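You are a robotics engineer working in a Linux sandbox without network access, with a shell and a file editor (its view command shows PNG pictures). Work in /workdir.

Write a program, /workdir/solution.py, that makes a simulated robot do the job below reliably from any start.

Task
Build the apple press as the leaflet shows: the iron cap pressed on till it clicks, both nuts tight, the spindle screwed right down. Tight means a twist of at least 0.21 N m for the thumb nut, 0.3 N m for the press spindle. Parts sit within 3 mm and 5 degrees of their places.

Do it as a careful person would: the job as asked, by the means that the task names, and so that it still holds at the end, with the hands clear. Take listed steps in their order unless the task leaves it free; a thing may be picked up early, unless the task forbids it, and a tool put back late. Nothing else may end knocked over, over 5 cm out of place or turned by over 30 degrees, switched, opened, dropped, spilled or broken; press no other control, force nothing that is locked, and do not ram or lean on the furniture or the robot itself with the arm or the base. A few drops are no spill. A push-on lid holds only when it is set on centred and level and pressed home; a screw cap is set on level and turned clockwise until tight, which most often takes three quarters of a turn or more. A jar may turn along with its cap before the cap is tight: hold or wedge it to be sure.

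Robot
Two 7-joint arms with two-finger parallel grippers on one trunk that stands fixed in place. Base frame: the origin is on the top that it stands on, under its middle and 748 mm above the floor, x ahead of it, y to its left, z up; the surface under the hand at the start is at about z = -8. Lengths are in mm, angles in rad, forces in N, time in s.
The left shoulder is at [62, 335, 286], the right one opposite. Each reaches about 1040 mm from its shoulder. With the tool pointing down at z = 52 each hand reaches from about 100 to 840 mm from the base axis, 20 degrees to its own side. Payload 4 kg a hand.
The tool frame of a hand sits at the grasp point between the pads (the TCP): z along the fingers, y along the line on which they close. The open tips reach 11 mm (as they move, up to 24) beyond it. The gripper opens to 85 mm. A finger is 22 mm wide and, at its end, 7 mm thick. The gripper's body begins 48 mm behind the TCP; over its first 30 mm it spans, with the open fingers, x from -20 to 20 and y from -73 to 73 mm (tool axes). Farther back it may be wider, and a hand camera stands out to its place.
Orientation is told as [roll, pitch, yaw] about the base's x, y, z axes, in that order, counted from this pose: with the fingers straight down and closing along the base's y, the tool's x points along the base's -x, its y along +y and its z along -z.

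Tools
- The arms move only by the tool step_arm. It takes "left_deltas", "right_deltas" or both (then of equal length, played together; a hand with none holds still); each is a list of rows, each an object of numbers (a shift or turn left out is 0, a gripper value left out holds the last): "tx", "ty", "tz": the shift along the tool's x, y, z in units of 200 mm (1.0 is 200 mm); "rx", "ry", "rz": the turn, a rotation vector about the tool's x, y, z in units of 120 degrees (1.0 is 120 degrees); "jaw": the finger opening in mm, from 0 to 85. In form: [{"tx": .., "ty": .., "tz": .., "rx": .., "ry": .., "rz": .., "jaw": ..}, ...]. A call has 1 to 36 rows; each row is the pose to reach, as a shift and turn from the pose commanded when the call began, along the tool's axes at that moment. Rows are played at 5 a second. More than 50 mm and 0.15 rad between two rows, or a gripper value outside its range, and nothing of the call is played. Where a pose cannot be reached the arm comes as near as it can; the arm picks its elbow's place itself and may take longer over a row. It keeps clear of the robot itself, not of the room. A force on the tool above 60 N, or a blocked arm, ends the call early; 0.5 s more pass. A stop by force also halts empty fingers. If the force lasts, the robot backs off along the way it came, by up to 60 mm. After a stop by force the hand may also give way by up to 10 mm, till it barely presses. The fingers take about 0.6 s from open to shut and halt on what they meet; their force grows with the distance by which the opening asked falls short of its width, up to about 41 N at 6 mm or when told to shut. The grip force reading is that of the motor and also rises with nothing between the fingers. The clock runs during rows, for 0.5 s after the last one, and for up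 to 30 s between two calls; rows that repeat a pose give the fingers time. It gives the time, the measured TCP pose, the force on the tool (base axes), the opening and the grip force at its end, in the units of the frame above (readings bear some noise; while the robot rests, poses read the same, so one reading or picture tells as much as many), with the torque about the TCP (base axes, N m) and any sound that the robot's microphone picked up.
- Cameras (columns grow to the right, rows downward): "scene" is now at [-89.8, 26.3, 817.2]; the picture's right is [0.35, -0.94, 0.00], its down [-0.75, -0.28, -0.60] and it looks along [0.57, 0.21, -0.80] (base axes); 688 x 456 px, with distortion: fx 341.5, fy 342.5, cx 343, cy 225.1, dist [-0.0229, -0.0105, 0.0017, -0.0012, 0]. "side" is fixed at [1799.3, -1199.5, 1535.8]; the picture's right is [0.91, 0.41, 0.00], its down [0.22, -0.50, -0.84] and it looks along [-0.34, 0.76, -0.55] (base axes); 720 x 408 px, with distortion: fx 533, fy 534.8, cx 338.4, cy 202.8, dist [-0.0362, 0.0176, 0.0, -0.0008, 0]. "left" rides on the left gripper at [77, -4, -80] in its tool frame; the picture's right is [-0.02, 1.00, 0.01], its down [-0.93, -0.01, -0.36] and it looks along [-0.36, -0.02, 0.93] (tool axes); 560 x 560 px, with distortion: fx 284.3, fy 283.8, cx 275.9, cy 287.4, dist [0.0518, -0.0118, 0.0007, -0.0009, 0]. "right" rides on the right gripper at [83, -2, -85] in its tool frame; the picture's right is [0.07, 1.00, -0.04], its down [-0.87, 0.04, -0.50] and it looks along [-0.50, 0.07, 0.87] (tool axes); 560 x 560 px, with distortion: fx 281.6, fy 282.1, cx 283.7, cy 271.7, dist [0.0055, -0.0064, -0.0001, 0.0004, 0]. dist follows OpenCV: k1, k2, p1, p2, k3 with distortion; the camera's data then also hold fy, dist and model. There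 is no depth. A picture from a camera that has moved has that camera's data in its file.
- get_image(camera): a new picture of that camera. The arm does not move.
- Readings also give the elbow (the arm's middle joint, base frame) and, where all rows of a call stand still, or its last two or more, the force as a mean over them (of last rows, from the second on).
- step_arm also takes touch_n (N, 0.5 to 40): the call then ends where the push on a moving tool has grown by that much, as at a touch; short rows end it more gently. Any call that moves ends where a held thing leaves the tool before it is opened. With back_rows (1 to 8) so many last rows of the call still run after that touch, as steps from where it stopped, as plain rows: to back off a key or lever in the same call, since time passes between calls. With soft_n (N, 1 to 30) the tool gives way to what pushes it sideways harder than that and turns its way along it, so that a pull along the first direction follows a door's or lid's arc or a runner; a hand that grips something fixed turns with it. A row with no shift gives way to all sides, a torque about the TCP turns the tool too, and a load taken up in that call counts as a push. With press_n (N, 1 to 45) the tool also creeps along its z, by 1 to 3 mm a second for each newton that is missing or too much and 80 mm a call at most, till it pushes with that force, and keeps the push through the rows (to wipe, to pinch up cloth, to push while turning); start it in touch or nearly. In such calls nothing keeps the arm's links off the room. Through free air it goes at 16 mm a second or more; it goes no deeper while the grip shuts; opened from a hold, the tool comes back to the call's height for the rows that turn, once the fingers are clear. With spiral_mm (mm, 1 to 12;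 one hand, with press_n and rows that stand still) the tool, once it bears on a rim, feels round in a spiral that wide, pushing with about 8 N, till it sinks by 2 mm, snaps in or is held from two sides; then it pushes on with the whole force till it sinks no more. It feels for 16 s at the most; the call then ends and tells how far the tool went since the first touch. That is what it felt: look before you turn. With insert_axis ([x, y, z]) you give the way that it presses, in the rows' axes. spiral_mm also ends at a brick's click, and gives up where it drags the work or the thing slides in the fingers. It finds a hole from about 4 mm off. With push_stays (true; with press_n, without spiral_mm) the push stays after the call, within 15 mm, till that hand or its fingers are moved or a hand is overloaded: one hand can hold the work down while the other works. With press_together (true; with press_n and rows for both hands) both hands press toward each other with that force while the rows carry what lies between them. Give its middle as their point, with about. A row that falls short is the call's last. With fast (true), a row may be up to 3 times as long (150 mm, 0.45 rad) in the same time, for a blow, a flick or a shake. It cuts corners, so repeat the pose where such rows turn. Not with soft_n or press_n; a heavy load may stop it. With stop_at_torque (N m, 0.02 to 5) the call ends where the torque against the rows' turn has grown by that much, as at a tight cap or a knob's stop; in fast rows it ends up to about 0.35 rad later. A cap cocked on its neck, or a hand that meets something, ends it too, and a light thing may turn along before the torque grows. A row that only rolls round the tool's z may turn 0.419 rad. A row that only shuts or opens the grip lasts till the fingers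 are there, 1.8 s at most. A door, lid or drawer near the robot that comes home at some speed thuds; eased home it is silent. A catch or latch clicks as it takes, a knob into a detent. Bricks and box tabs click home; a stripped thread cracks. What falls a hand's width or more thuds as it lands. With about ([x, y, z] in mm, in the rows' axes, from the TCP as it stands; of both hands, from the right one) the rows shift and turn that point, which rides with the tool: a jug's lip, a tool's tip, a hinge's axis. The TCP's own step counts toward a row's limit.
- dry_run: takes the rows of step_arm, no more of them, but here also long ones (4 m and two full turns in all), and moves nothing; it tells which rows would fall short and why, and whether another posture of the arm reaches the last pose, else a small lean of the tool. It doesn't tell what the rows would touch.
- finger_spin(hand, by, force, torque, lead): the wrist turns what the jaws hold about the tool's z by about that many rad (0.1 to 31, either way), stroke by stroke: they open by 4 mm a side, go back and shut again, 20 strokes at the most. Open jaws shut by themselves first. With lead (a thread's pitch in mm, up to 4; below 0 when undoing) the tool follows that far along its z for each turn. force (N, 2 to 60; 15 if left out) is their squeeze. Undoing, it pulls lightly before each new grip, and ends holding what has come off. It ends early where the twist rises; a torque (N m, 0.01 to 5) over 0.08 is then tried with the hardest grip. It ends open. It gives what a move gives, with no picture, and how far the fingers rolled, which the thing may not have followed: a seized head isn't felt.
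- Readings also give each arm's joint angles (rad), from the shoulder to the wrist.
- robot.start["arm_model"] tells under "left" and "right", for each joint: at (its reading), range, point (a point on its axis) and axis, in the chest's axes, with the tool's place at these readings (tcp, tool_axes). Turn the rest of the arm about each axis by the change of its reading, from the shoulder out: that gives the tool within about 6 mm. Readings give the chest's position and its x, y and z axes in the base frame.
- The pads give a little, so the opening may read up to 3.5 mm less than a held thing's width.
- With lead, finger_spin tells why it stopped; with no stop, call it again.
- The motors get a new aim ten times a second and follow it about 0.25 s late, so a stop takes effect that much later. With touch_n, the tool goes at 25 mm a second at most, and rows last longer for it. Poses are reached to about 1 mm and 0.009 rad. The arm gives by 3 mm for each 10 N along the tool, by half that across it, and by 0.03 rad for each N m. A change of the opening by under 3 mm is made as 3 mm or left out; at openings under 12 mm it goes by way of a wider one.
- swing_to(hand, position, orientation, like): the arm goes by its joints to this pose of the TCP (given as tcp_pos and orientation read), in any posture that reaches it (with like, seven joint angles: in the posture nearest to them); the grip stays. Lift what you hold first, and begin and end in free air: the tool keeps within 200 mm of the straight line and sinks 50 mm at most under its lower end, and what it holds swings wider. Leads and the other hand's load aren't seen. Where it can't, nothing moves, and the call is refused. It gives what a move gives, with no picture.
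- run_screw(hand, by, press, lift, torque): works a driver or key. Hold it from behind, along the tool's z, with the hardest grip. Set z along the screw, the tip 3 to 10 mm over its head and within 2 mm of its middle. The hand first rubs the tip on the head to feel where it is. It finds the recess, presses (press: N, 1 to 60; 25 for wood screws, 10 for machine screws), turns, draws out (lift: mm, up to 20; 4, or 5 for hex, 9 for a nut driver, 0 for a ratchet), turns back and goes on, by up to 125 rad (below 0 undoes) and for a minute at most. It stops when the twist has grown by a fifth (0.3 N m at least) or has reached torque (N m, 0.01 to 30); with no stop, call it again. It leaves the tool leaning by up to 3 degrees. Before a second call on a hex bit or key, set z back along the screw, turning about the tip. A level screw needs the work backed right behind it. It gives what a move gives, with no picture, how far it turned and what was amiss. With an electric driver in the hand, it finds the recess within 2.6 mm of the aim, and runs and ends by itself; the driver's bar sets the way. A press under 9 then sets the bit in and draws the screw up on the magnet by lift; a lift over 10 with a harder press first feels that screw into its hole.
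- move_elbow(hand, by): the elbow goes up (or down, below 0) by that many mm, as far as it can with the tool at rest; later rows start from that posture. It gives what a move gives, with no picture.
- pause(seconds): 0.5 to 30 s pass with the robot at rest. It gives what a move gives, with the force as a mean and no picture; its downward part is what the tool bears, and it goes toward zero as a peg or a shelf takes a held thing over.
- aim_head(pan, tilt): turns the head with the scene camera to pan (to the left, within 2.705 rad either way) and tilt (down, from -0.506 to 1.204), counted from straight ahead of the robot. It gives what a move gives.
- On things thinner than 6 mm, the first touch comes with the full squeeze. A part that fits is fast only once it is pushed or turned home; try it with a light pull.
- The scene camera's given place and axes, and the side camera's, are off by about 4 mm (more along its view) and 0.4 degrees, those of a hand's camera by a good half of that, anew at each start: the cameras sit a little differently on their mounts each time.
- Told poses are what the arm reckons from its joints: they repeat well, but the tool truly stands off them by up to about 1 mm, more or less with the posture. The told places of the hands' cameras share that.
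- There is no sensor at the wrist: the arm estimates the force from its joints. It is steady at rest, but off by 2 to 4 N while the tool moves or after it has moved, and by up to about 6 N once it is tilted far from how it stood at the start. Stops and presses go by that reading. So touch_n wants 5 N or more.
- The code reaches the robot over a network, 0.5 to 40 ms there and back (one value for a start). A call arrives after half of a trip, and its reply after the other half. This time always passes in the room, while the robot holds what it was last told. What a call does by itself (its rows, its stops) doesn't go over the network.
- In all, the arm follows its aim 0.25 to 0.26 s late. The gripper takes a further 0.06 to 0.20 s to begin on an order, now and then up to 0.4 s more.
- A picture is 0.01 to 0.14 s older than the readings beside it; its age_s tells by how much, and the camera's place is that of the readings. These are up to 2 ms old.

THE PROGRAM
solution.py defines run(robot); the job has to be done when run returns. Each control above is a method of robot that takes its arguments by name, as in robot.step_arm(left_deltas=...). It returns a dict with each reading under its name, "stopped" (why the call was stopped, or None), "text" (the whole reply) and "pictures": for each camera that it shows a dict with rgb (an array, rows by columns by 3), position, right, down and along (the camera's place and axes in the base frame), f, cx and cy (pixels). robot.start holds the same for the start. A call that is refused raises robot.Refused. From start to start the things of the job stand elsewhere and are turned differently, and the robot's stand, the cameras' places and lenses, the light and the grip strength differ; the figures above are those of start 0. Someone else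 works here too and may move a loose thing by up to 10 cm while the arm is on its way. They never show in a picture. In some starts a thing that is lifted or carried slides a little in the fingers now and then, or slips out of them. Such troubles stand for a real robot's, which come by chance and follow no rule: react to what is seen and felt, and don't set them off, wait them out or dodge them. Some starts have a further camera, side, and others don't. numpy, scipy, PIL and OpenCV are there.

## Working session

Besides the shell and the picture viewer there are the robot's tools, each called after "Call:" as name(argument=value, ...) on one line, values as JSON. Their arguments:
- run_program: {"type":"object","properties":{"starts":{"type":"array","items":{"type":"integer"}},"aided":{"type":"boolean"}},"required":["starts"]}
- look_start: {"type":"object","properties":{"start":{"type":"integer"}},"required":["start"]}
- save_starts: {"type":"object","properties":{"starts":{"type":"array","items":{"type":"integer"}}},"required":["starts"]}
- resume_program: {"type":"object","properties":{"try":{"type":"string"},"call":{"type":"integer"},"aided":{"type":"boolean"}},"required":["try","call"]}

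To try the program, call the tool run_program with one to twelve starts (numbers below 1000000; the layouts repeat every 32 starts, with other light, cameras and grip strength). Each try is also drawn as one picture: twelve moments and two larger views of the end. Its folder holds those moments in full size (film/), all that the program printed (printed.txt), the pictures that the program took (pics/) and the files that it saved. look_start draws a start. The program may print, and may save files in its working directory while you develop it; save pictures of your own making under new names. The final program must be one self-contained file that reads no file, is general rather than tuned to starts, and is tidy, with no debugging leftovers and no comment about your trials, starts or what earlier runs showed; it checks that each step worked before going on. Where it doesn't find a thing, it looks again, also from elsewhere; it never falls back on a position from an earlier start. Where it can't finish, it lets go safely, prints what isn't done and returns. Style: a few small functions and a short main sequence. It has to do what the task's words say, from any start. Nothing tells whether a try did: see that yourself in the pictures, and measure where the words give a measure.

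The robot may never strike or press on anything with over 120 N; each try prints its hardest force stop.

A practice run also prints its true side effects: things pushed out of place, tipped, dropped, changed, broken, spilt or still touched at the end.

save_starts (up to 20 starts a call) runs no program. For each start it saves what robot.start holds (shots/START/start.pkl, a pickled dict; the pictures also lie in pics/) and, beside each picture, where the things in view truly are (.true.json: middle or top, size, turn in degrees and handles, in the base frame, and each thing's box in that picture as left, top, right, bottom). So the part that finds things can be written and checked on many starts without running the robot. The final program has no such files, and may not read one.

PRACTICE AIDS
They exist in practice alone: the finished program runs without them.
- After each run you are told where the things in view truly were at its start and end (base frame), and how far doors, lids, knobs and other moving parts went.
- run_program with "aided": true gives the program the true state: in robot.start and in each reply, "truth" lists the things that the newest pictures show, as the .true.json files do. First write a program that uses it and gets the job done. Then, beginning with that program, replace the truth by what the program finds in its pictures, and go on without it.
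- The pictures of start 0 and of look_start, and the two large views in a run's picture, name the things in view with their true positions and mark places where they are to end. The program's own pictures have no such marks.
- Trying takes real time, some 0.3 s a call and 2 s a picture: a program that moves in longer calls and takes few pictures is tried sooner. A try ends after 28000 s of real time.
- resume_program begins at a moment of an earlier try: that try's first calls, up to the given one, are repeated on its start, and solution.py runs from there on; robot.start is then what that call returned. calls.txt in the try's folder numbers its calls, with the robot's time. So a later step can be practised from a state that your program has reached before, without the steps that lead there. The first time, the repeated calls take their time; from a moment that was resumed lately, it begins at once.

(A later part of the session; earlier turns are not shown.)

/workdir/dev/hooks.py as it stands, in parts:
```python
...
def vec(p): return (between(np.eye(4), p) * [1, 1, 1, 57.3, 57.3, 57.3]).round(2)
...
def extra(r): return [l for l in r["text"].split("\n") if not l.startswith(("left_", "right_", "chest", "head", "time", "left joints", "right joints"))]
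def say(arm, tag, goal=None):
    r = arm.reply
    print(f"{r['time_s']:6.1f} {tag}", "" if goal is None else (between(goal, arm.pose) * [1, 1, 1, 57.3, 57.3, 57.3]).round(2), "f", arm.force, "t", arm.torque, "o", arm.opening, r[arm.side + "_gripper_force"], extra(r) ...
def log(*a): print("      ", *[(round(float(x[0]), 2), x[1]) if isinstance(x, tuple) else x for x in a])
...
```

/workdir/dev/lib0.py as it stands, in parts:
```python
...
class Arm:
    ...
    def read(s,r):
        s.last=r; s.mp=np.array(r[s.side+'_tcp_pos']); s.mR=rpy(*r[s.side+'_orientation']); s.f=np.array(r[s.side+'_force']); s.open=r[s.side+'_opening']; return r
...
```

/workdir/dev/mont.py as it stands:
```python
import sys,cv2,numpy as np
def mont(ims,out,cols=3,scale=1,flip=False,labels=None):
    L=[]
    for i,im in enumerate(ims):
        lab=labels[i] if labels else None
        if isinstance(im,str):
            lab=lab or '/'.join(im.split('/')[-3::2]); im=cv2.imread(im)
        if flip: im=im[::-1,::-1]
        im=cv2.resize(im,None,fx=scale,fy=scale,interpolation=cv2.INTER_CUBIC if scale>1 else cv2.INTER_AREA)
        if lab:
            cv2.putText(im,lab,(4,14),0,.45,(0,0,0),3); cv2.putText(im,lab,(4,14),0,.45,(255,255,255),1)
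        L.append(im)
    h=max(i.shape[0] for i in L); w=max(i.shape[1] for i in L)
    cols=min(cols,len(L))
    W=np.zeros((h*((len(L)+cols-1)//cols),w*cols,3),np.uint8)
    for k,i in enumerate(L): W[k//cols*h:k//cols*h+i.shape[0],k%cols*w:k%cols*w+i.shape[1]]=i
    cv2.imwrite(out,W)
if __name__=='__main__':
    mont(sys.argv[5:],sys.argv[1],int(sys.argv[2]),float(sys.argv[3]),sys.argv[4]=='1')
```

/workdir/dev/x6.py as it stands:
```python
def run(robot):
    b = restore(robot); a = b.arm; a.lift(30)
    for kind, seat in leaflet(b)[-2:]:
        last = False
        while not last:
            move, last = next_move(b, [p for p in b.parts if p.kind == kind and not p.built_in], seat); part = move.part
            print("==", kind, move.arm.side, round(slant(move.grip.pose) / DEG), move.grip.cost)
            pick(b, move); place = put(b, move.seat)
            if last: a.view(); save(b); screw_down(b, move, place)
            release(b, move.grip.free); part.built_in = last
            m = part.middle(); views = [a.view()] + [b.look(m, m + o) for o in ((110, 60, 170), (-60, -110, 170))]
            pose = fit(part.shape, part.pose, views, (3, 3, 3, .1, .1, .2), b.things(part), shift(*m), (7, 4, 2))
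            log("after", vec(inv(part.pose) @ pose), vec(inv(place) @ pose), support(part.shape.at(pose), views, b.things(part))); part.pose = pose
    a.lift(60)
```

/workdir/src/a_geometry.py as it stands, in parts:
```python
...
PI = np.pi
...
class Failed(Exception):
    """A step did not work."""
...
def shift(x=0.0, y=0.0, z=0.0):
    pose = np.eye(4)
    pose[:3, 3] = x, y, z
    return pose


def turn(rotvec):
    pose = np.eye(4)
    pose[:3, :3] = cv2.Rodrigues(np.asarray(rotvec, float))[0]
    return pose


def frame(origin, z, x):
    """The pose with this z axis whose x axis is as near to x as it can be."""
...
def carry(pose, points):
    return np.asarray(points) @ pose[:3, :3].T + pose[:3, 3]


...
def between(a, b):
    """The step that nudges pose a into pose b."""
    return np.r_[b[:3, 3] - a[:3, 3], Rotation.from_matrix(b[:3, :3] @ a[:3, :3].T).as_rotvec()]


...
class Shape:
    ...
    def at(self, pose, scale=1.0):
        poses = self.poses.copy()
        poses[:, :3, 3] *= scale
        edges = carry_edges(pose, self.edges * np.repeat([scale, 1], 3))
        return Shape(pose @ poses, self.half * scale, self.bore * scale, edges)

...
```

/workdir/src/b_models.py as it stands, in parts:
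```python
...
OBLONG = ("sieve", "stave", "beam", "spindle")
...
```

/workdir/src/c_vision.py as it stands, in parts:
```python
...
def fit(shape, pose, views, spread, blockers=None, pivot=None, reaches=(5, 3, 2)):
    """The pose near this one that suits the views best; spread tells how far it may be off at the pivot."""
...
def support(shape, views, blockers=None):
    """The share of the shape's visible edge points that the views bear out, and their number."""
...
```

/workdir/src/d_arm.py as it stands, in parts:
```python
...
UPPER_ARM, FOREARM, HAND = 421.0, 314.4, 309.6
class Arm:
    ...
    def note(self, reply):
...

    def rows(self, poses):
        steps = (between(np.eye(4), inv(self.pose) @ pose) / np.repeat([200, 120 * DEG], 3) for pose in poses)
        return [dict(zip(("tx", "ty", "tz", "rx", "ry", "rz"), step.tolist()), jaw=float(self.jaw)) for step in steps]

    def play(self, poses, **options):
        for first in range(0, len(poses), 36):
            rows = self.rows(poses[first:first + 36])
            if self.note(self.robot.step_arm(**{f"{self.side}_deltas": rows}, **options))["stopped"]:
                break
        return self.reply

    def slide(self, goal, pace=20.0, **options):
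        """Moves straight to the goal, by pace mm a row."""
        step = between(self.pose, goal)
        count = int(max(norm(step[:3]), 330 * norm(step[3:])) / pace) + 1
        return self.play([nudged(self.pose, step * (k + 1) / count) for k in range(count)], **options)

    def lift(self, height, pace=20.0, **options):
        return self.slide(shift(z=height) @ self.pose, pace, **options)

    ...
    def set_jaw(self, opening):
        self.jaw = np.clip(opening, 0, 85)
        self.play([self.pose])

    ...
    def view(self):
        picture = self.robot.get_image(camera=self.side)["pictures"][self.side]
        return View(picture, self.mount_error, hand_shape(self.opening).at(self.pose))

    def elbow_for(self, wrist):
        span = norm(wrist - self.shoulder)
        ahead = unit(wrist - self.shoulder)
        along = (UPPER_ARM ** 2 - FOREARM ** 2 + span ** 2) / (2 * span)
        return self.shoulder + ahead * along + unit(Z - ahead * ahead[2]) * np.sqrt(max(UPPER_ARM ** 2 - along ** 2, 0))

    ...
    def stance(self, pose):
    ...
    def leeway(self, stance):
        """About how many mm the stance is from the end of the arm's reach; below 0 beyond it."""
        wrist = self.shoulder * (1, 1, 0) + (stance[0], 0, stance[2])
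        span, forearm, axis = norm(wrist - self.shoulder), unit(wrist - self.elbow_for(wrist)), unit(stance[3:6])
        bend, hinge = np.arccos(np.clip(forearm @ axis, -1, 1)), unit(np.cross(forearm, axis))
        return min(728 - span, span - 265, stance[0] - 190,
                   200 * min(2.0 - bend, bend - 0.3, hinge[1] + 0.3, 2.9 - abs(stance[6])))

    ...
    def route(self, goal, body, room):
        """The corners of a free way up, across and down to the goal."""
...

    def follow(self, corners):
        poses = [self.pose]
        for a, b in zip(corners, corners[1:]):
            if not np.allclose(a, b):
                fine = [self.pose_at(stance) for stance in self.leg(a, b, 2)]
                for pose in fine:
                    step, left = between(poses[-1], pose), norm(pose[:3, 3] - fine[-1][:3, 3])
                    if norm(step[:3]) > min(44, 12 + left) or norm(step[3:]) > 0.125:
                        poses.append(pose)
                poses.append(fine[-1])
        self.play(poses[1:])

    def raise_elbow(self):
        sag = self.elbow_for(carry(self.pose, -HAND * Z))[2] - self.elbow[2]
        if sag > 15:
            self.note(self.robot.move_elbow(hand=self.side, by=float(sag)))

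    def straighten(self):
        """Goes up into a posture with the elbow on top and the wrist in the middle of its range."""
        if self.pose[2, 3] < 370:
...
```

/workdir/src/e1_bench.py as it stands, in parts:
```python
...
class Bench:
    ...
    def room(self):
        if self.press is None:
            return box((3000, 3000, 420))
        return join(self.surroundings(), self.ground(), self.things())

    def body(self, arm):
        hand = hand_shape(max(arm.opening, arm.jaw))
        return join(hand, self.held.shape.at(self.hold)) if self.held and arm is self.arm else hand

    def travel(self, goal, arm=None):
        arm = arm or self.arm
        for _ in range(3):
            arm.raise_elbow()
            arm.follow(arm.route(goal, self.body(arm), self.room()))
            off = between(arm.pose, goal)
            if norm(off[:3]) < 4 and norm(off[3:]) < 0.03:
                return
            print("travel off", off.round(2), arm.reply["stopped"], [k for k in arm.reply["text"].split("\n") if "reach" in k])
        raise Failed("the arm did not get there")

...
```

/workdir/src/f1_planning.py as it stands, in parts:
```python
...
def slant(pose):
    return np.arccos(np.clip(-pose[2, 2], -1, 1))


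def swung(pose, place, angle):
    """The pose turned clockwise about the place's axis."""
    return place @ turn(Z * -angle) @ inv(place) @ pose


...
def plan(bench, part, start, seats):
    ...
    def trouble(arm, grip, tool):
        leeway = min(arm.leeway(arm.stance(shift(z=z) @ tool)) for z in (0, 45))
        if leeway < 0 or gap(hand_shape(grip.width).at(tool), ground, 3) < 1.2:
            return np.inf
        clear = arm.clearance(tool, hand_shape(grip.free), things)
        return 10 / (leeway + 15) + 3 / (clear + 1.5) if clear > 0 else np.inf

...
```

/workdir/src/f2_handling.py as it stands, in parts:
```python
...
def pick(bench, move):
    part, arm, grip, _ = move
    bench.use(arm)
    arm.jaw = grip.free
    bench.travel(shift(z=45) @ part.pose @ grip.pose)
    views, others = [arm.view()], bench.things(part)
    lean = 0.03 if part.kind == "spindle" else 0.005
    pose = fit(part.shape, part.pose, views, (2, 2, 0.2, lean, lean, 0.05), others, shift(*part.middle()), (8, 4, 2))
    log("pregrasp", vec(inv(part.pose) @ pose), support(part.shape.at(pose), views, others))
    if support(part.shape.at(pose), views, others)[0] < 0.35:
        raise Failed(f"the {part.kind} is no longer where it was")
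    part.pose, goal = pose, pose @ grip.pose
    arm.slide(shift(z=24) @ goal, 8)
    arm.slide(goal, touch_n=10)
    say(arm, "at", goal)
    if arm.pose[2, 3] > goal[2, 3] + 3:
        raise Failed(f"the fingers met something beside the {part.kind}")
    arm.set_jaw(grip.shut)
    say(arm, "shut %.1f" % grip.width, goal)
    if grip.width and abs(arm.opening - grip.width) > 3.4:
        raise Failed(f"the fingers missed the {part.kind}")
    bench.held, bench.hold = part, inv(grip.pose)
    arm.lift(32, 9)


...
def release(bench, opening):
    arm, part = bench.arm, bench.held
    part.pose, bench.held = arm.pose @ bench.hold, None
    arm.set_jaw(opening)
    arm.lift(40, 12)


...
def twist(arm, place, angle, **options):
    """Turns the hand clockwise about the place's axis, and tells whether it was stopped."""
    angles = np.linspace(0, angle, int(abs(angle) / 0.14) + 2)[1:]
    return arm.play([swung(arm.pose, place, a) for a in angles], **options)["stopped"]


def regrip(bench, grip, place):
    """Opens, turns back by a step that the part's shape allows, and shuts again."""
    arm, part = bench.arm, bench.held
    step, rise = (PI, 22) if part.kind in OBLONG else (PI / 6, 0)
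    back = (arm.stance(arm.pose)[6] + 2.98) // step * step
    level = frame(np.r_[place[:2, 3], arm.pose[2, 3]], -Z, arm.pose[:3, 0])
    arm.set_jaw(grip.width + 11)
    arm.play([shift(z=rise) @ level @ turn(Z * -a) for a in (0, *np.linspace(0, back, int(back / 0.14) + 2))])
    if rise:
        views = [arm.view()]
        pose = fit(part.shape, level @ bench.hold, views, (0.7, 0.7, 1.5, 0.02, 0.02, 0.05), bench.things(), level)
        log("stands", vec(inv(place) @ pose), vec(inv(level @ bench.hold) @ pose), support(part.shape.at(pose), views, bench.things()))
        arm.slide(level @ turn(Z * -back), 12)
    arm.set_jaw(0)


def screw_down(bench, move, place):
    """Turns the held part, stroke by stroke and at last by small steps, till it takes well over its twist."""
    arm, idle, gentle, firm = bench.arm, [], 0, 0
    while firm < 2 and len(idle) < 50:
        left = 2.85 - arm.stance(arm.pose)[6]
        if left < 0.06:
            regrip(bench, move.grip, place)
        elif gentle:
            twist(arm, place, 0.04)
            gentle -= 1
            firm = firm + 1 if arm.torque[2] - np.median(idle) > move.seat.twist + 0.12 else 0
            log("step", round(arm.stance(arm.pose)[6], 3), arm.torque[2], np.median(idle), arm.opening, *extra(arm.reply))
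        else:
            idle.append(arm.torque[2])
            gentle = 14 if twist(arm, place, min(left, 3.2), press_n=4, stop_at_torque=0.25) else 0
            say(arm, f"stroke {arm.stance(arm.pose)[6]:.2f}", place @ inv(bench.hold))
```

Call:
resume_program(try="015_start0", call=371)

```text
start 0: the program crashed; ended at 710 s after 4 calls; force stops 0; side effects: none; picture: runs/016_start0/film.png
truly, at the start (base frame, mm): oak stave middle [570.0, -75.0, 59.0], turned 94.0 degrees; oak stave middle [566.0, -31.0, 59.0], turned -85.0 degrees; oak stave middle [562.0, 14.0, 59.0], turned -85.0 degrees; oak stave middle [558.0, 58.0, 59.0], turned -85.0 degrees; oak stave middle [531.0, 115.0, 59.0], turned 94.0 degrees; oak stave middle [469.0, -84.0, 59.0], turned -85.0 degrees; oak stave middle [443.0, -47.0, 59.0], turned 92.0 degrees; oak stave middle [460.0, 4.0, 59.0], turned -87.0 degrees; oak stave middle [456.0, 49.0, 59.0], turned -85.0 degrees; oak stave middle [452.0, 93.0, 59.0], turned -85.0 degrees; drain ring middle [574.0, 477.0, 8.0], turned -161.0 degrees; spout sieve middle [630.0, 398.0, 25.0], turned -84.0 degrees; basket hoop middle [420.0, 460.0, 12.0], turned 169.0 degrees; wooden plunger middle [318.0, 626.0, 60.0], turned 106.0 degrees; cross beam middle [621.0, -108.0, 14.0], turned -82.0 degrees; iron cap middle [609.0, 551.0, 11.0], turned -56.0 degrees
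truly, at the end (base frame, mm): oak stave middle [528.0, 267.0, 86.0], turned -85.0 degrees; oak stave middle [496.0, 214.0, 86.0], turned 23.0 degrees; oak stave middle [487.0, 313.0, 86.0], turned -13.0 degrees; oak stave middle [454.0, 310.0, 86.0], turned 23.0 degrees; oak stave middle [423.0, 258.0, 86.0], turned -85.0 degrees; oak stave middle [520.0, 235.0, 86.0], turned 59.0 degrees; oak stave middle [515.0, 296.0, 86.0], turned 131.0 degrees; oak stave middle [463.0, 211.0, 86.0], turned -13.0 degrees; oak stave middle [436.0, 228.0, 86.0], turned -49.0 degrees; oak stave middle [430.0, 289.0, 86.0], turned 58.0 degrees; spout sieve middle [561.0, 270.0, 52.0], turned 95.0 degrees; basket hoop middle [475.0, 262.0, 137.0], turned 95.0 degrees; wooden plunger middle [476.0, 262.0, 96.0], turned -175.0 degrees; cross beam middle [476.0, 262.0, 183.0], turned -84.0 degrees; iron cap middle [476.0, 262.0, 151.0], turned -13.0 degrees; thumb nut middle [627.0, 159.0, 10.0], turned 13.0 degrees
== nut left 0 0.0
Traceback (most recent call last):
  File "solution.py", line 1212, in run
    pick(b, move); place = put(b, move.seat)
    ~~~~^^^^^^^^^
  File "solution.py", line 1009, in pick
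    bench.travel(shift(z=45) @ part.pose @ grip.pose)
    ~~~~~~~~~~~~^^^^^^^^^^^^^^^^^^^^^^^^^^^^^^^^^^^^^
  File "solution.py", line 736, in travel
    arm.follow(arm.route(goal, self.body(arm), self.room()))
    ~~~~~~~~~~^^^^^^^^^^^^^^^^^^^^^^^^^^^^^^^^^^^^^^^^^^^^^^
  File "solution.py", line 658, in follow
    self.play(poses[1:])
    ~~~~~~~~~^^^^^^^^^^^
  File "solution.py", line 540, in play
    if self.note(self.robot.step_arm(**{f"{self.side}_deltas": rows}, **options))["stopped"]:
                 ~~~~~~~~~~~~~~~~~~~^^^^^^^^^^^^^^^^^^^^^^^^^^^^^^^^^^^^^^^^^^^^
Refused: row 1 steps farther than a row can; nothing moved
```

```bash
cd /workdir && tail -5 runs/016_start0/calls.txt; python3 - <<'E'
p='/workdir/src/d_arm.py'; s=open(p).read()
s=s.replace('''        for first in range(0, len(poses), 36):
            rows = self.rows(poses[first:first + 36])
            if self.note(self.robot.step_arm(**{f"{self.side}_deltas": rows}, **options))["stopped"]:
                break
''','''        for first in range(0, len(poses), 36):
            batch = poses[first:first + 36]
            self.note(self.robot.step_arm(**{f"{self.side}_deltas": self.rows(batch)}, **options))
            if self.reply["stopped"] or not self.is_at(batch[-1]):
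                break
''')
s=s.replace('''    def rows(self, poses):''','''    def is_at(self, pose):
        off = between(self.pose, pose)
        return norm(off[:3]) < 3.5 and norm(off[3:]) < 0.02

    def rows(self, poses):''')
s=s.replace("norm(step[3:]) > 0.125:","norm(step[3:]) > 0.113:")
open(p,'w').write(s)
p='/workdir/src/e1_bench.py'; s=open(p).read()
i=s.index('        for _ in range(3):\n            arm.raise_elbow()'); j=s.index('        raise Failed("the arm did not get there")')
s=s[:i]+'''        for prepare in (arm.raise_elbow, arm.raise_elbow, arm.straighten):
            prepare()
            arm.follow(arm.route(goal, self.body(arm), self.room()))
            if arm.is_at(goal):
                return
            say(arm, "travel off", goal)
            if arm.reply["stopped"]:
                raise Failed(arm.reply["stopped"])
'''+s[j:]
open(p,'w').write(s)
p='/workdir/src/f2_handling.py'; s=open(p).read()
s=s.replace("int(back / 0.14)","int(back / 0.125)")
open(p,'w').write(s)
E
sed -i 's/a = b.arm; a.lift(30)/a = b.arm; a.straighten()/' dev/x6.py; ./build.sh dev/hooks.py dev/state.py dev/x6.py
```

```text
370 705.5 s step_arm
371 705.5 s get_image
372 706.5 s step_arm
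373 707.7 s move_elbow
374 709.9 s step_arm
```

Call:
resume_program(try="015_start0", call=371)

```text
start 0: the program crashed; ended at 1036 s after 136 calls; force stops 0; side effects: press nut0 was turned back after it was tightened; picture: runs/017_start0/film.png
truly, at the start (base frame, mm): oak stave middle [570.0, -75.0, 59.0], turned 94.0 degrees; oak stave middle [566.0, -31.0, 59.0], turned -85.0 degrees; oak stave middle [562.0, 14.0, 59.0], turned -85.0 degrees; oak stave middle [558.0, 58.0, 59.0], turned -85.0 degrees; oak stave middle [531.0, 115.0, 59.0], turned 94.0 degrees; oak stave middle [469.0, -84.0, 59.0], turned -85.0 degrees; oak stave middle [443.0, -47.0, 59.0], turned 92.0 degrees; oak stave middle [460.0, 4.0, 59.0], turned -87.0 degrees; oak stave middle [456.0, 49.0, 59.0], turned -85.0 degrees; oak stave middle [452.0, 93.0, 59.0], turned -85.0 degrees; drain ring middle [574.0, 477.0, 8.0], turned -161.0 degrees; spout sieve middle [630.0, 398.0, 25.0], turned -84.0 degrees; basket hoop middle [420.0, 460.0, 12.0], turned 169.0 degrees; wooden plunger middle [318.0, 626.0, 60.0], turned 106.0 degrees; cross beam middle [621.0, -108.0, 14.0], turned -82.0 degrees; iron cap middle [609.0, 551.0, 11.0], turned -56.0 degrees
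truly, at the end (base frame, mm): oak stave middle [541.0, 221.0, 86.0], turned -107.0 degrees; oak stave middle [492.0, 184.0, 86.0], turned 1.0 degrees; oak stave middle [520.0, 279.0, 86.0], turned -34.0 degrees; oak stave middle [489.0, 289.0, 86.0], turned 1.0 degrees; oak stave middle [441.0, 251.0, 86.0], turned -107.0 degrees; oak stave middle [522.0, 195.0, 86.0], turned 37.0 degrees; oak stave middle [461.0, 193.0, 86.0], turned -35.0 degrees; oak stave middle [442.0, 219.0, 86.0], turned -71.0 degrees; oak stave middle [459.0, 278.0, 86.0], turned 36.0 degrees; spout sieve middle [573.0, 211.0, 52.0], turned 73.0 degrees; basket hoop middle [491.0, 237.0, 137.0], turned 73.0 degrees; wooden plunger middle [491.0, 235.0, 96.0], turned 163.0 degrees; cross beam middle [491.0, 236.0, 183.0], turned -106.0 degrees; iron cap middle [491.0, 235.0, 151.0], turned -35.0 degrees; thumb nut middle [464.0, 147.0, 193.0], turned -162.0 degrees; thumb nut middle [518.0, 325.0, 193.0], turned 46.0 degrees
e measured one']
       step 2.272 0.45 0.05 28.1
       step 2.31 0.59 0.05 28.4
       after [ 0.32  0.02 -2.14 -0.56  0.28  0.02] [  0.04   0.05  -0.46   0.22   0.33 111.54] (0.58, 213)
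== spindle left 75 2.333333333333333
       pregrasp [ 0.21  1.    0.29  0.79  0.84 -0.3 ] (0.53, 140)
 962.9 at [-0.02 -0.63 -0.75  0.17  0.17 -0.14] f [0.  0.  0.3] t [ 0.24 -0.05  0.13] o 26.4 0.0 []
 964.1 shut 9.7 [-0.02 -0.43 -0.45  0.17  0.17  0.31] f [-0.4  0.5  1.6] t [ 0.14 -0.13  0.12] o 11.2 40.9 []
       hold [ 0.39  1.08  0.48  0.09 -0.43 -0.17] 0.49 0.49
       host [ 0.05  1.13 -0.14  0.    0.    0.  ] (0.68, 26)
       down [-5.49  6.4  32.77  1.95  1.82 -0.18] [ 2.4 -0.3 -3.5]
 994.0 spiral  f [ 3.9 -0.7  3.7] t [0.54 0.36 0.34] o 11.2 40.9 ['the left tool went since the first touch: [-0.3, 0.6, -0.4]', 'the left forearm leant on something, up to 63 N', 'hardest press of base, trunk or arm so far: 70 N', 'stops so far: 1']
       down [-8.91  9.34 29.02  1.43  1.94 -1.6 ]
       hold [-0.42  0.68  0.65 -0.04 -0.2  -0.15] 0.59 0.59
       host [-0.05  0.81 -0.11  0.    0.   -0.  ] (0.67, 15)
       down [-3.29  0.84 29.19  0.07  0.93  0.5 ] [ 3.5  0.4 -4.7]
1006.0 spiral  f [ 2.  -0.3 -4.3] t [0.5  0.25 0.1 ] o 11.2 41.1 ['the left tool went since the first touch: [-1.1, -5.3, -7.1]', 'the left forearm leant on something, up to 85 N', 'hardest press of base, trunk or arm so far: 83 N', 'stops so far: 2', 'stopped in row 4 (left hand): the arm was blocked (forearm on something outside); the commanded pose is now the measured one']
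       down [-0.16  5.52 21.99  0.45  1.1   0.75]
       hold [-0.5  -4.63 -1.88 -4.6   0.46  0.14] 0.41 0.3
       host [ 0.34  0.96 -0.13  0.    0.   -0.  ] (0.69, 21)
       down [-0.26  0.14 -1.63 -0.14  0.22  0.12] [ 3.1 -2.3  0.5]
       after [-0.23  2.35 -0.04  2.49  0.25 -0.27] [-0.49  2.49 -1.68  2.35  0.47 -0.16] (0.12, 292)
== spindle left 0 0.0
       pregrasp [-0.81 -0.44  0.03 -0.07  0.9   0.4 ] (0.1, 102)
Traceback (most recent call last):
  File "solution.py", line 1218, in run
    pick(b, move); place = put(b, move.seat)
    ~~~~^^^^^^^^^
  File "solution.py", line 1021, in pick
    raise Failed(f"the {part.kind} is no longer where it was")
<run_path>.Failed: the spindle is no longer where it was
```

```bash
cd /workdir; cut -c1-200 runs/017_start0/printed.txt | head -48; python3 dev/mont.py view/a.png 3 0.7 0 $(ls runs/017_start0/film/* | tail -6)
```

```text
== nut left 0 0.0
       pregrasp [ 0.03 -0.34  0.01  0.06 -0.04  0.06] (0.63, 89)
 724.4 at [-0.43  0.6  -0.31  0.01 -0.14  0.07] f [1.4 0.6 1.9] t [0.03 0.27 0.1 ] o 44.8 0.1 []
 726.1 shut 28.2 [-0.23  0.4  -0.21 -0.05 -0.24 -0.44] f [1.1 0.  1.9] t [0.04 0.32 0.11] o 28.4 40.6 []
       hold [-0.05 -0.05  0.54  0.87 -0.62  0.  ] 0.63 0.63
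       host [ 0.16  0.13 -0.11  0.    0.   -0.02] (0.64, 139)
       down [ 0.06  0.24  8.88 -0.09 -0.28  0.02] [1.7 0.6 0.6]
 749.4 stroke 1.19 [ -0.36   1.24   7.98  -0.76  -0.28 176.63] f [ 2.2 -0.1  1.8] t [0.11 0.25 0.13] o 28.1 41.2 []
 752.4 stroke 2.85 [ 0.54  0.74  7.88 -0.42  0.36 81.51] f [ 0.3 -0.8  2.6] t [ 0.22  0.13 -0.01] o 28.1 40.8 []
 772.0 stroke 0.29 [  -0.26    0.84    7.58   -1.05    1.12 -132.18] f [0.4 0.3 5. ] t [0.23 0.31 0.16] o 28.1 40.0 []
 776.3 stroke 2.83 [-0.06  0.54  7.08 -0.4  -1.06 81.21] f [0.8 0.8 3.2] t [-0.04  0.14  0.01] o 28.1 40.2 []
 794.8 stroke 0.29 [  -0.16    0.64    6.78   -1.06    1.28 -132.69] f [1.5 1.1 3.5] t [0.11 0.4  0.  ] o 28.1 41.3 []
 797.2 stroke 1.28 [ -0.16   0.64   6.58   0.38  -1.93 170.7 ] f [1.5 0.1 2.2] t [0.13 0.18 0.14] o 28.1 40.7 ['stopped in row 8 (left hand): the torque grew by the amount asked; the commanded pose is
       step 1.313 0.14 0.07 28.1
       step 1.351 0.11 0.07 28.1
       step 1.393 0.1 0.07 28.1
       step 1.431 0.02 0.07 28.1
       step 1.474 0.12 0.07 28.1
       step 1.512 0.13 0.07 28.1
       step 1.549 0.07 0.07 28.1
       step 1.589 0.01 0.07 28.1
       step 1.627 0.02 0.07 28.1
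       step 1.675 0.08 0.07 28.1
       step 1.712 0.09 0.07 28.1
       step 1.747 0.1 0.07 28.1
       step 1.789 0.08 0.07 28.1
       step 1.833 0.17 0.07 28.1
 809.7 stroke 2.85 [-0.36  0.54  6.28 -0.71 -1.36 80.06] f [0.7 0.1 5.4] t [-0.05  0.21 -0.01] o 28.1 40.3 []
 828.9 stroke 0.30 [  -0.16    0.64    6.28   -0.83    1.5  -133.49] f [0. 2. 3.] t [ 0.06  0.25 -0.06] o 28.1 40.9 []
 834.0 stroke 2.85 [-0.06  0.54  5.58 -0.8  -1.01 80.41] f [-0.6  1.3  3.5] t [ 0.43  0.18 -0.07] o 28.1 40.8 []
 856.0 stroke 0.30 [   0.04    0.44    4.88   -0.84    0.91 -133.21] f [ 0.5 -1.5  2.7] t [0.21 0.37 0.  ] o 28.1 41.0 []
 860.7 stroke 2.25 [ -0.16   0.44   4.38  -0.26  -0.98 115.13] f [1.1 0.7 1.2] t [-0.07  0.21  0.17] o 28.1 41.0 ['stopped in row 15 (left hand): the torque grew by the amount asked; the commanded pos
       step 2.285 0.14 0.04 28.1
       step 2.322 0.19 0.04 28.1
       step 2.367 0.16 0.04 28.1
       step 2.405 0.14 0.04 28.1
       step 2.446 0.08 0.04 28.1
       step 2.486 0.09 0.04 28.1
       step 2.522 0.08 0.04 28.1
       step 2.562 0.03 0.04 28.1
       step 2.602 0.05 0.04 28.1
       step 2.649 0.02 0.04 28.1
       step 2.684 -0.04 0.04 28.1
       step 2.72 -0.04 0.04 28.1
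       step 2.766 -0.07 0.04 28.1
       step 2.803 -0.05 0.04 28.1
 889.2 stroke 0.26 [  -0.06    0.74    3.88   -0.87    1.04 -130.63] f [0.3 0.4 4.7] t [0.25 0.26 0.02] o 28.1 41.1 []
 893.5 stroke 2.83 [ 0.04  0.64  3.48 -0.57 -1.06 81.21] f [1.6 0.2 3.2] t [ 0.07  0.34 -0.11] o 28.1 40.8 []
```

View /workdir/runs/017_start0/film.png

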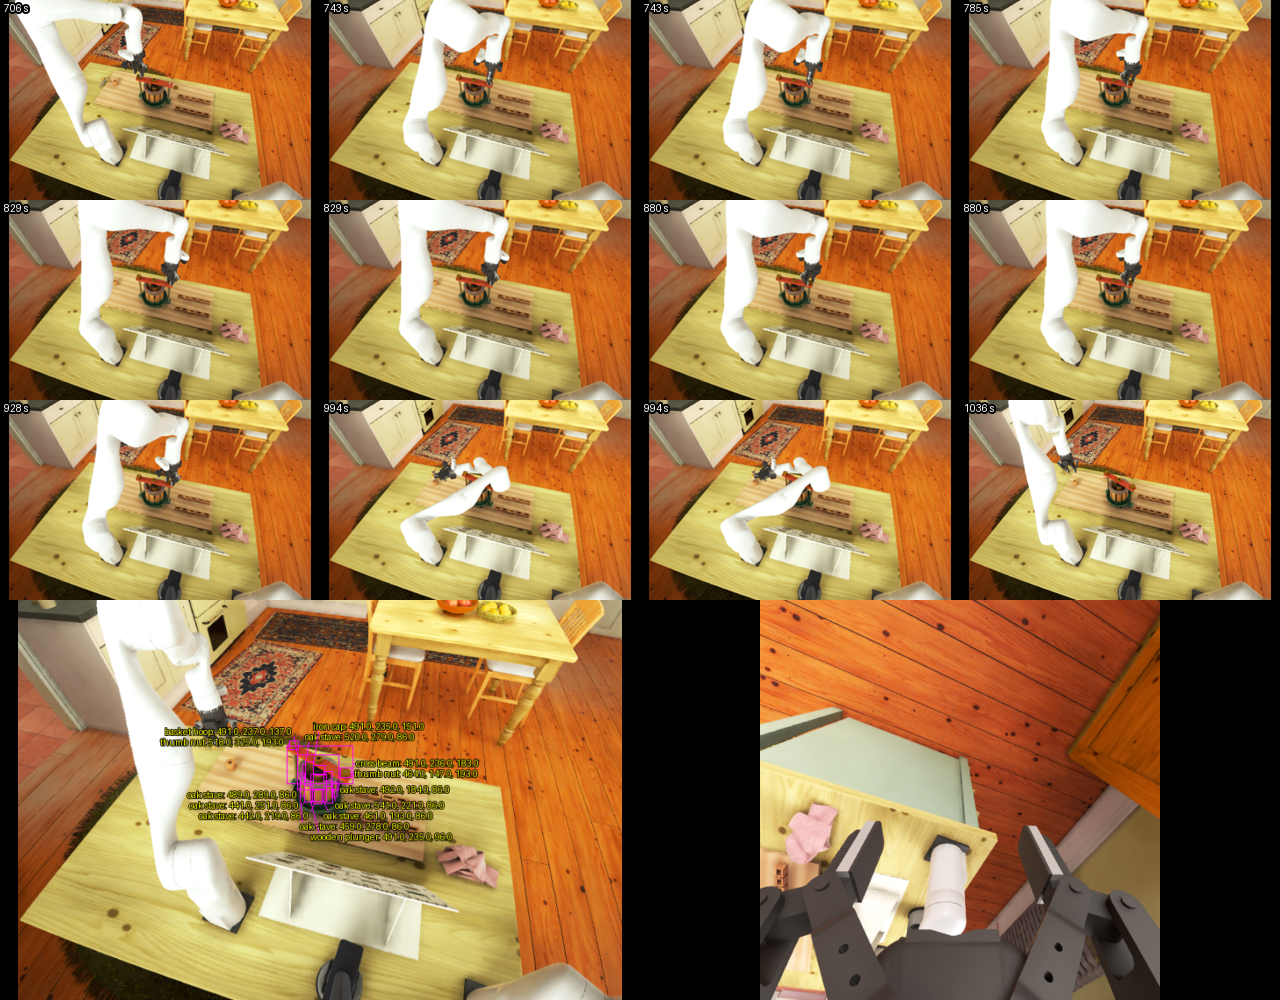

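```bash
cd /workdir; cut -c1-160 runs/017_start0/printed.txt | sed -n 49,72p; ls runs/017_start0/pics/*.png | tail -9; python3 dev/mont.py view/a.png 4 0.6 0 $(ls runs/017_start0/pics/*.png | tail -8)
```

```text
 912.1 stroke 0.29 [  -0.36    1.04    2.68   -0.79    1.1  -132.47] f [ 0.3 -1.5  3.8] t [0.31 0.32 0.1 ] o 28.1 40.8 []
 916.4 stroke 2.84 [ 0.64  0.54  2.08 -0.71 -1.1  81.09] f [ 0.1 -0.6  0.9] t [0.09 0.07 0.01] o 28.1 40.8 []
 936.4 stroke 0.29 [  -0.06    0.84    2.18   -1.18    1.05 -132.29] f [1.1 1.2 3.2] t [-0.01  0.3   0.13] o 28.1 40.7 []
 940.1 stroke 2.25 [ -0.26   0.44   1.68  -0.05  -1.17 114.67] f [ 1.6 -1.   0.6] t [ 0.38  0.28 -0.33] o 28.1 41.0 ['stopped in row 16 (left hand): the torque 
       step 2.272 0.45 0.05 28.1
       step 2.31 0.59 0.05 28.4
       after [ 0.32  0.02 -2.14 -0.56  0.28  0.02] [  0.04   0.05  -0.46   0.22   0.33 111.54] (0.58, 213)
== spindle left 75 2.333333333333333
       pregrasp [ 0.21  1.    0.29  0.79  0.84 -0.3 ] (0.53, 140)
 962.9 at [-0.02 -0.63 -0.75  0.17  0.17 -0.14] f [0.  0.  0.3] t [ 0.24 -0.05  0.13] o 26.4 0.0 []
 964.1 shut 9.7 [-0.02 -0.43 -0.45  0.17  0.17  0.31] f [-0.4  0.5  1.6] t [ 0.14 -0.13  0.12] o 11.2 40.9 []
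       hold [ 0.39  1.08  0.48  0.09 -0.43 -0.17] 0.49 0.49
       host [ 0.05  1.13 -0.14  0.    0.    0.  ] (0.68, 26)
       down [-5.49  6.4  32.77  1.95  1.82 -0.18] [ 2.4 -0.3 -3.5]
 994.0 spiral  f [ 3.9 -0.7  3.7] t [0.54 0.36 0.34] o 11.2 40.9 ['the left tool went since the first touch: [-0.3, 0.6, -0.4]', 'the left forearm leant on some
       down [-8.91  9.34 29.02  1.43  1.94 -1.6 ]
       hold [-0.42  0.68  0.65 -0.04 -0.2  -0.15] 0.59 0.59
       host [-0.05  0.81 -0.11  0.    0.   -0.  ] (0.67, 15)
       down [-3.29  0.84 29.19  0.07  0.93  0.5 ] [ 3.5  0.4 -4.7]
1006.0 spiral  f [ 2.  -0.3 -4.3] t [0.5  0.25 0.1 ] o 11.2 41.1 ['the left tool went since the first touch: [-1.1, -5.3, -7.1]', 'the left forearm leant on som
       down [-0.16  5.52 21.99  0.45  1.1   0.75]
       hold [-0.5  -4.63 -1.88 -4.6   0.46  0.14] 0.41 0.3
       host [ 0.34  0.96 -0.13  0.    0.   -0.  ] (0.69, 21)
       down [-0.26  0.14 -1.63 -0.14  0.22  0.12] [ 3.1 -2.3  0.5]
runs/017_start0/pics/522_left.png
runs/017_start0/pics/524_left.png
runs/017_start0/pics/530_left.png
runs/017_start0/pics/538_left.png
runs/017_start0/pics/545_left.png
runs/017_start0/pics/552_left.png
runs/017_start0/pics/555_left.png
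runs/017_start0/pics/557_left.png
runs/017_start0/pics/560_left.png
```

View /workdir/view/a.png

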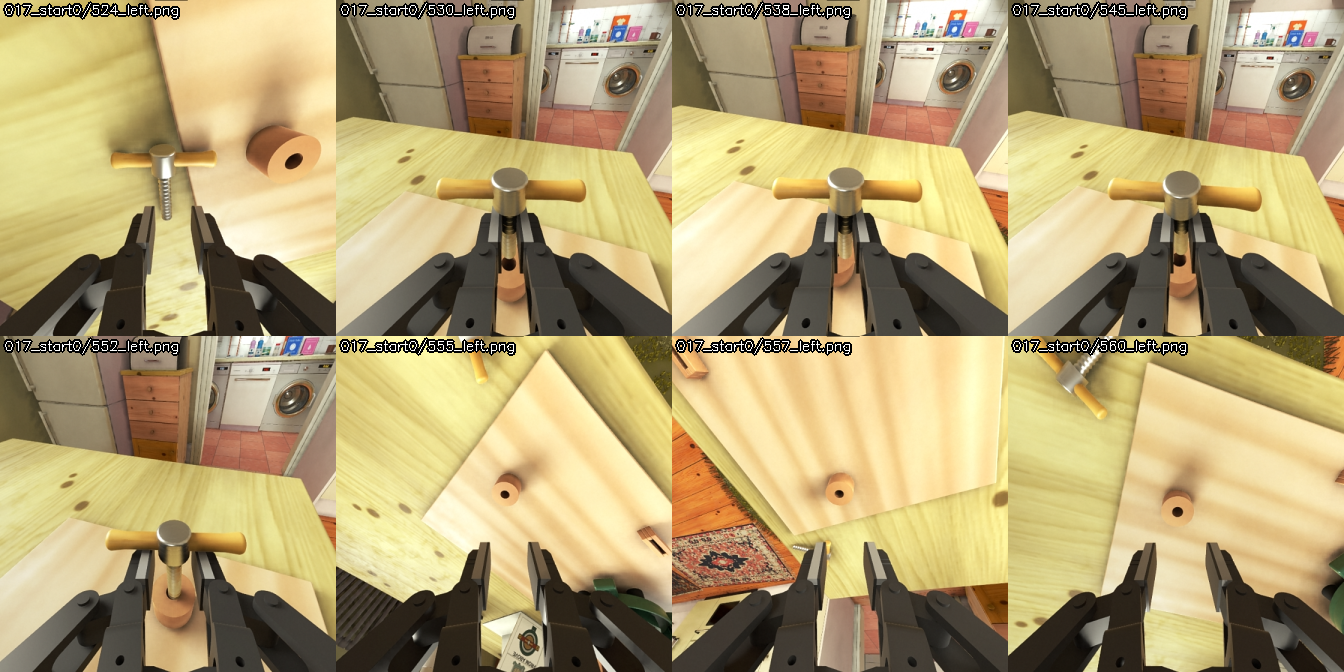

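```bash
cd /workdir && python3 - <<'E'
p='/workdir/src/d_arm.py'; s=open(p).read()
s=s.replace('''                poses.append(fine[-1])
        self.play(poses[1:])
''','''                poses.append(fine[-1])
        tilted = np.cumsum(norm(np.diff(np.array(poses)[:, :3, 2], axis=0), axis=1)) // 0.35
        for stretch in np.split(np.array(poses[1:]), np.flatnonzero(np.diff(tilted)) + 1):
            if self.play(stretch)["stopped"]:
                raise Failed(self.reply["stopped"])
            if not self.is_at(stretch[-1]):
                return False
            self.raise_elbow()
        return True
''')
s=s.replace('''    def follow(self, corners):
        poses = [self.pose]
        for a, b in zip(corners, corners[1:]):
            if not np.allclose(a, b):
''','''    def follow(self, corners):
        """Goes through the corners with the elbow kept on top, and tells whether it got to the last."""
        poses = [self.pose]
        for a, b in zip(corners, corners[1:]):
            if not np.allclose(a, b) or b is corners[-1]:
''')
s=s.replace('''            self.note(self.robot.move_elbow(hand=self.side, by=float(sag)))
''','''            self.note(self.robot.move_elbow(hand=self.side, by=float(sag)))
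            sag2 = self.elbow_for(carry(self.pose, -HAND * Z))[2] - self.elbow[2]
            if sag > 50 or sag2 > 15: log("elbow", round(sag), round(sag2), *extra(self.reply))
''')
open(p,'w').write(s)
p='/workdir/src/e1_bench.py'; s=open(p).read()
i=s.index('            arm.follow(arm.route(goal'); j=s.index('        raise Failed("the arm did not get there")')
s=s[:i]+'''            if arm.follow(arm.route(goal, self.body(arm), self.room())):
                return
            say(arm, "travel off", goal)
'''+s[j:]
open(p,'w').write(s)
p='/workdir/src/f1_planning.py'; s=open(p).read()
s=s.replace('''def swung(''','''def hover(tool):
    """Where the hand waits before a grip and goes after it: above, or behind if it lies too flat for that."""
    return shift(z=45) @ tool if slant(tool) < 0.9 else tool @ shift(z=-45)


def swung(''')
s=s.replace("leeway = min(arm.leeway(arm.stance(shift(z=z) @ tool)) for z in (0, 45))","leeway = min(arm.leeway(arm.stance(pose)) for pose in (tool, hover(tool), shift(z=45) @ tool))")
open(p,'w').write(s)
p='/workdir/src/f2_handling.py'; s=open(p).read()
s=s.replace("bench.travel(shift(z=45) @ part.pose @ grip.pose)","bench.travel(hover(part.pose @ grip.pose))")
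s=s.replace("    arm.slide(shift(z=24) @ goal, 8)\n","    arm.slide((goal + hover(goal)) / 2, 8)\n")
s=s.replace("    arm.lift(40, 12)\n","    arm.slide(hover(arm.pose), 12)\n")
i=s.index('def regrip(')
s=s[:i]+'''def regrip(bench, grip, place):
    """Opens, turns back by a step that the part's shape allows, looks how far down the part is, and shuts again."""
    arm, part, things = bench.arm, bench.held, bench.things()
    step, rise = (PI, 22) if part.kind in OBLONG else (PI / 6, 2)
    back = (arm.stance(arm.pose)[6] + 2.98) // step * step
    level = frame(np.r_[place[:2, 3], arm.pose[2, 3]], -Z, arm.pose[:3, 0])
    pose = frame(np.r_[place[:2, 3], (arm.pose @ bench.hold)[2, 3]], Z, (arm.pose @ bench.hold)[:3, 0])
    arm.set_jaw(grip.width + 11)
    arm.play([shift(z=rise) @ level @ turn(Z * -a) for a in (0, *np.linspace(0, back, int(back / 0.125) + 2))])
    views = [arm.view()]
    was = pose
    pose = fit(part.shape, pose, views, (0.2, 0.2, 1.5, 0.002, 0.002, 0.05 * (part.kind in OBLONG)), things)
    log("stands", vec(inv(place) @ pose), vec(inv(was) @ pose), support(part.shape.at(pose), views, things))
    if support(part.shape.at(pose), views, things)[0] < 0.25:
        raise Failed(f"the {part.kind} has not taken the thread")
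    level = swung(level, place, -back - between(was, pose)[5])
    level[2, 3] = pose[2, 3] + grip.pose[2, 3]
    arm.slide(level, 12)
    arm.set_jaw(0)
    bench.hold = inv(arm.pose) @ pose


def screw_down(bench, move, place):
    """Turns the held part, by strokes and near its seat by small steps, till it takes well over its twist."""
    arm, idle, firm = bench.arm, [bench.arm.torque[2]], 0
    for _ in range(40):
        while (left := 2.85 - arm.stance(arm.pose)[6]) > 0.02:
            height, load = (arm.pose @ bench.hold)[2, 3] - place[2, 3], arm.torque[2] - np.median(idle)
            idle.append(arm.torque[2])
            firm = firm + 1 if load > move.seat.twist + 0.12 else 0
            if firm == 2:
                return
            if height > 2.5 and load < 0.25:
                twist(arm, place, min(left, 3.2, (height - 1.5) * 1.2), press_n=4, stop_at_torque=0.4)
                say(arm, f"stroke {arm.stance(arm.pose)[6]:.2f} {(arm.pose @ bench.hold)[2, 3] - place[2, 3]:.1f}")
            else:
                twist(arm, place, min(left, 0.13 if load < 0.2 else 0.03))
                print(f"{arm.stance(arm.pose)[6]:.2f}:{arm.torque[2]:.2f}/{arm.force[2]:.0f}/{arm.opening}", *extra(arm.reply), end=" ")
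        regrip(bench, move.grip, place)


'''
open(p,'w').write(s)
E
./build.sh dev/hooks.py dev/state.py dev/x6.py
```

```text
(no output)
```

Call:
resume_program(try="015_start0", call=371)

```text
start 0: the program ran to its end; ended at 1220 s after 295 calls; force stops 0; side effects: none; picture: runs/018_start0/film.png
truly, at the start (base frame, mm): oak stave middle [570.0, -75.0, 59.0], turned 94.0 degrees; oak stave middle [566.0, -31.0, 59.0], turned -85.0 degrees; oak stave middle [562.0, 14.0, 59.0], turned -85.0 degrees; oak stave middle [558.0, 58.0, 59.0], turned -85.0 degrees; oak stave middle [531.0, 115.0, 59.0], turned 94.0 degrees; oak stave middle [469.0, -84.0, 59.0], turned -85.0 degrees; oak stave middle [443.0, -47.0, 59.0], turned 92.0 degrees; oak stave middle [460.0, 4.0, 59.0], turned -87.0 degrees; oak stave middle [456.0, 49.0, 59.0], turned -85.0 degrees; oak stave middle [452.0, 93.0, 59.0], turned -85.0 degrees; drain ring middle [574.0, 477.0, 8.0], turned -161.0 degrees; spout sieve middle [630.0, 398.0, 25.0], turned -84.0 degrees; basket hoop middle [420.0, 460.0, 12.0], turned 169.0 degrees; wooden plunger middle [318.0, 626.0, 60.0], turned 106.0 degrees; cross beam middle [621.0, -108.0, 14.0], turned -82.0 degrees; iron cap middle [609.0, 551.0, 11.0], turned -56.0 degrees
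truly, at the end (base frame, mm): oak stave middle [527.0, 266.0, 86.0], turned -86.0 degrees; oak stave middle [494.0, 214.0, 86.0], turned 22.0 degrees; oak stave middle [488.0, 314.0, 86.0], turned -14.0 degrees; oak stave middle [455.0, 311.0, 86.0], turned 22.0 degrees; oak stave middle [423.0, 260.0, 86.0], turned -86.0 degrees; oak stave middle [519.0, 235.0, 86.0], turned 57.0 degrees; oak stave middle [515.0, 296.0, 86.0], turned 130.0 degrees; oak stave middle [462.0, 212.0, 86.0], turned -15.0 degrees; oak stave middle [435.0, 229.0, 86.0], turned -50.0 degrees; oak stave middle [431.0, 291.0, 86.0], turned 57.0 degrees; spout sieve middle [560.0, 268.0, 52.0], turned 94.0 degrees; basket hoop middle [475.0, 263.0, 137.0], turned 93.0 degrees; wooden plunger middle [476.0, 263.0, 96.0], turned -176.0 degrees; cross beam middle [475.0, 263.0, 183.0], turned -86.0 degrees; iron cap middle [476.0, 263.0, 151.0], turned -14.0 degrees; thumb nut middle [481.0, 170.0, 193.0], turned -170.0 degrees
 stands [  -0.01    0.08   18.48   -0.     -0.05 -178.07] [ 0.01 -0.08 -0.6   0.03 -0.   -0.13] (0.5, 100)
1116.1 stroke 2.86 16.1  f [ 0.1 -0.4  3.3] t [ 0.23  0.24 -0.04] o 21.2 40.9 []
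       stands [-0.02  0.07 16.04 -0.03 -0.01  1.91] [-0.02  0.07 -0.04 -0.03 -0.   -0.12] (0.49, 100)
1130.8 stroke 2.85 13.8  f [ 4.4 -1.5  2.8] t [0.16 0.2  0.11] o 21.2 40.8 []
       stands [   0.06    0.08   14.46   -0.04   -0.06 -177.53] [-0.06 -0.08  0.61  0.04 -0.03  0.38] (0.51, 100)
1145.6 stroke 2.85 12.1  f [ 0.5 -0.6  3.3] t [0.34 0.03 0.23] o 21.2 41.1 []
       stands [-0.03 -0.02 11.34  0.01 -0.01  1.77] [-0.04 -0.02 -0.72  0.01 -0.01 -0.39] (0.48, 100)
1160.8 stroke 2.85 8.6  f [ 2.  -0.4  4.7] t [0.15 0.32 0.24] o 21.2 40.7 []
       stands [   0.01   -0.03    8.68   -0.01    0.02 -177.44] [-0.01  0.03  0.04 -0.01 -0.01  0.15] (0.48, 100)
1175.0 stroke 2.84 6.2  f [ 0.1 -1.2  1.4] t [ 0.22 -0.03  0.21] o 21.2 41.0 []
       stands [-0.02  0.02  6.16 -0.01 -0.01  2.42] [-0.02  0.02 -0.02 -0.01 -0.01  0.  ] (0.47, 100)
1190.1 stroke 2.87 3.5  f [ 2.4 -4.2  3.2] t [0.41 0.14 0.18] o 21.2 40.6 []
       stands [  -0.01    0.06    3.48    0.     -0.04 -178.85] [ 0.01 -0.06  0.02  0.02  0.   -0.2 ] (0.5, 100)
1201.1 stroke 0.26 3.1  f [2.  1.2 2.6] t [ 0.07  0.07 -0.17] o 20.8 40.5 ['stopped in row 5 (left hand): the torque grew by the amount asked; the commanded pose is now the measured one']
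1202.0 stroke 0.35 3.1  f [2.7 0.8 0.7] t [-0.08  0.14 -0.19] o 21.2 41.0 ['stopped in row 3 (left hand): the torque grew by the amount asked; the commanded pose is now the measured one']
1203.1 stroke 0.50 2.9  f [ 1.2 -1.3  1.5] t [ 0.41  0.15 -0.36] o 21.2 41.1 ['stopped in row 3 (left hand): the torque grew by the amount asked; the commanded pose is now the measured one']
1204.0 stroke 0.59 2.8  f [ 0.7 -0.1  1.5] t [ 0.12  0.04 -0.28] o 21.2 40.7 ['stopped in row 2 (left hand): the torque grew by the amount asked; the commanded pose is now the measured one']
1205.0 stroke 0.65 2.8  f [ 1.2 -0.8  0.8] t [0.23 0.13 0.13] o 21.2 40.6 ['stopped in row 2 (left hand): the torque grew by the amount asked; the commanded pose is now the measured one']
1205.8 stroke 0.65 2.7  f [ 0.2 -1.7  1.6] t [0.43 0.11 0.43] o 21.2 40.3 ['stopped in row 2 (left hand): the torque grew by the amount asked; the commanded pose is now the measured one']
0.67:0.57/2/21.2 0.70:1.02/1/21.6        after [-1.85  0.04  0.5  -0.25  0.45 -0.72] [  0.5   -0.76   3.17  -0.44  -0.41 125.26] (0.31, 319)
```

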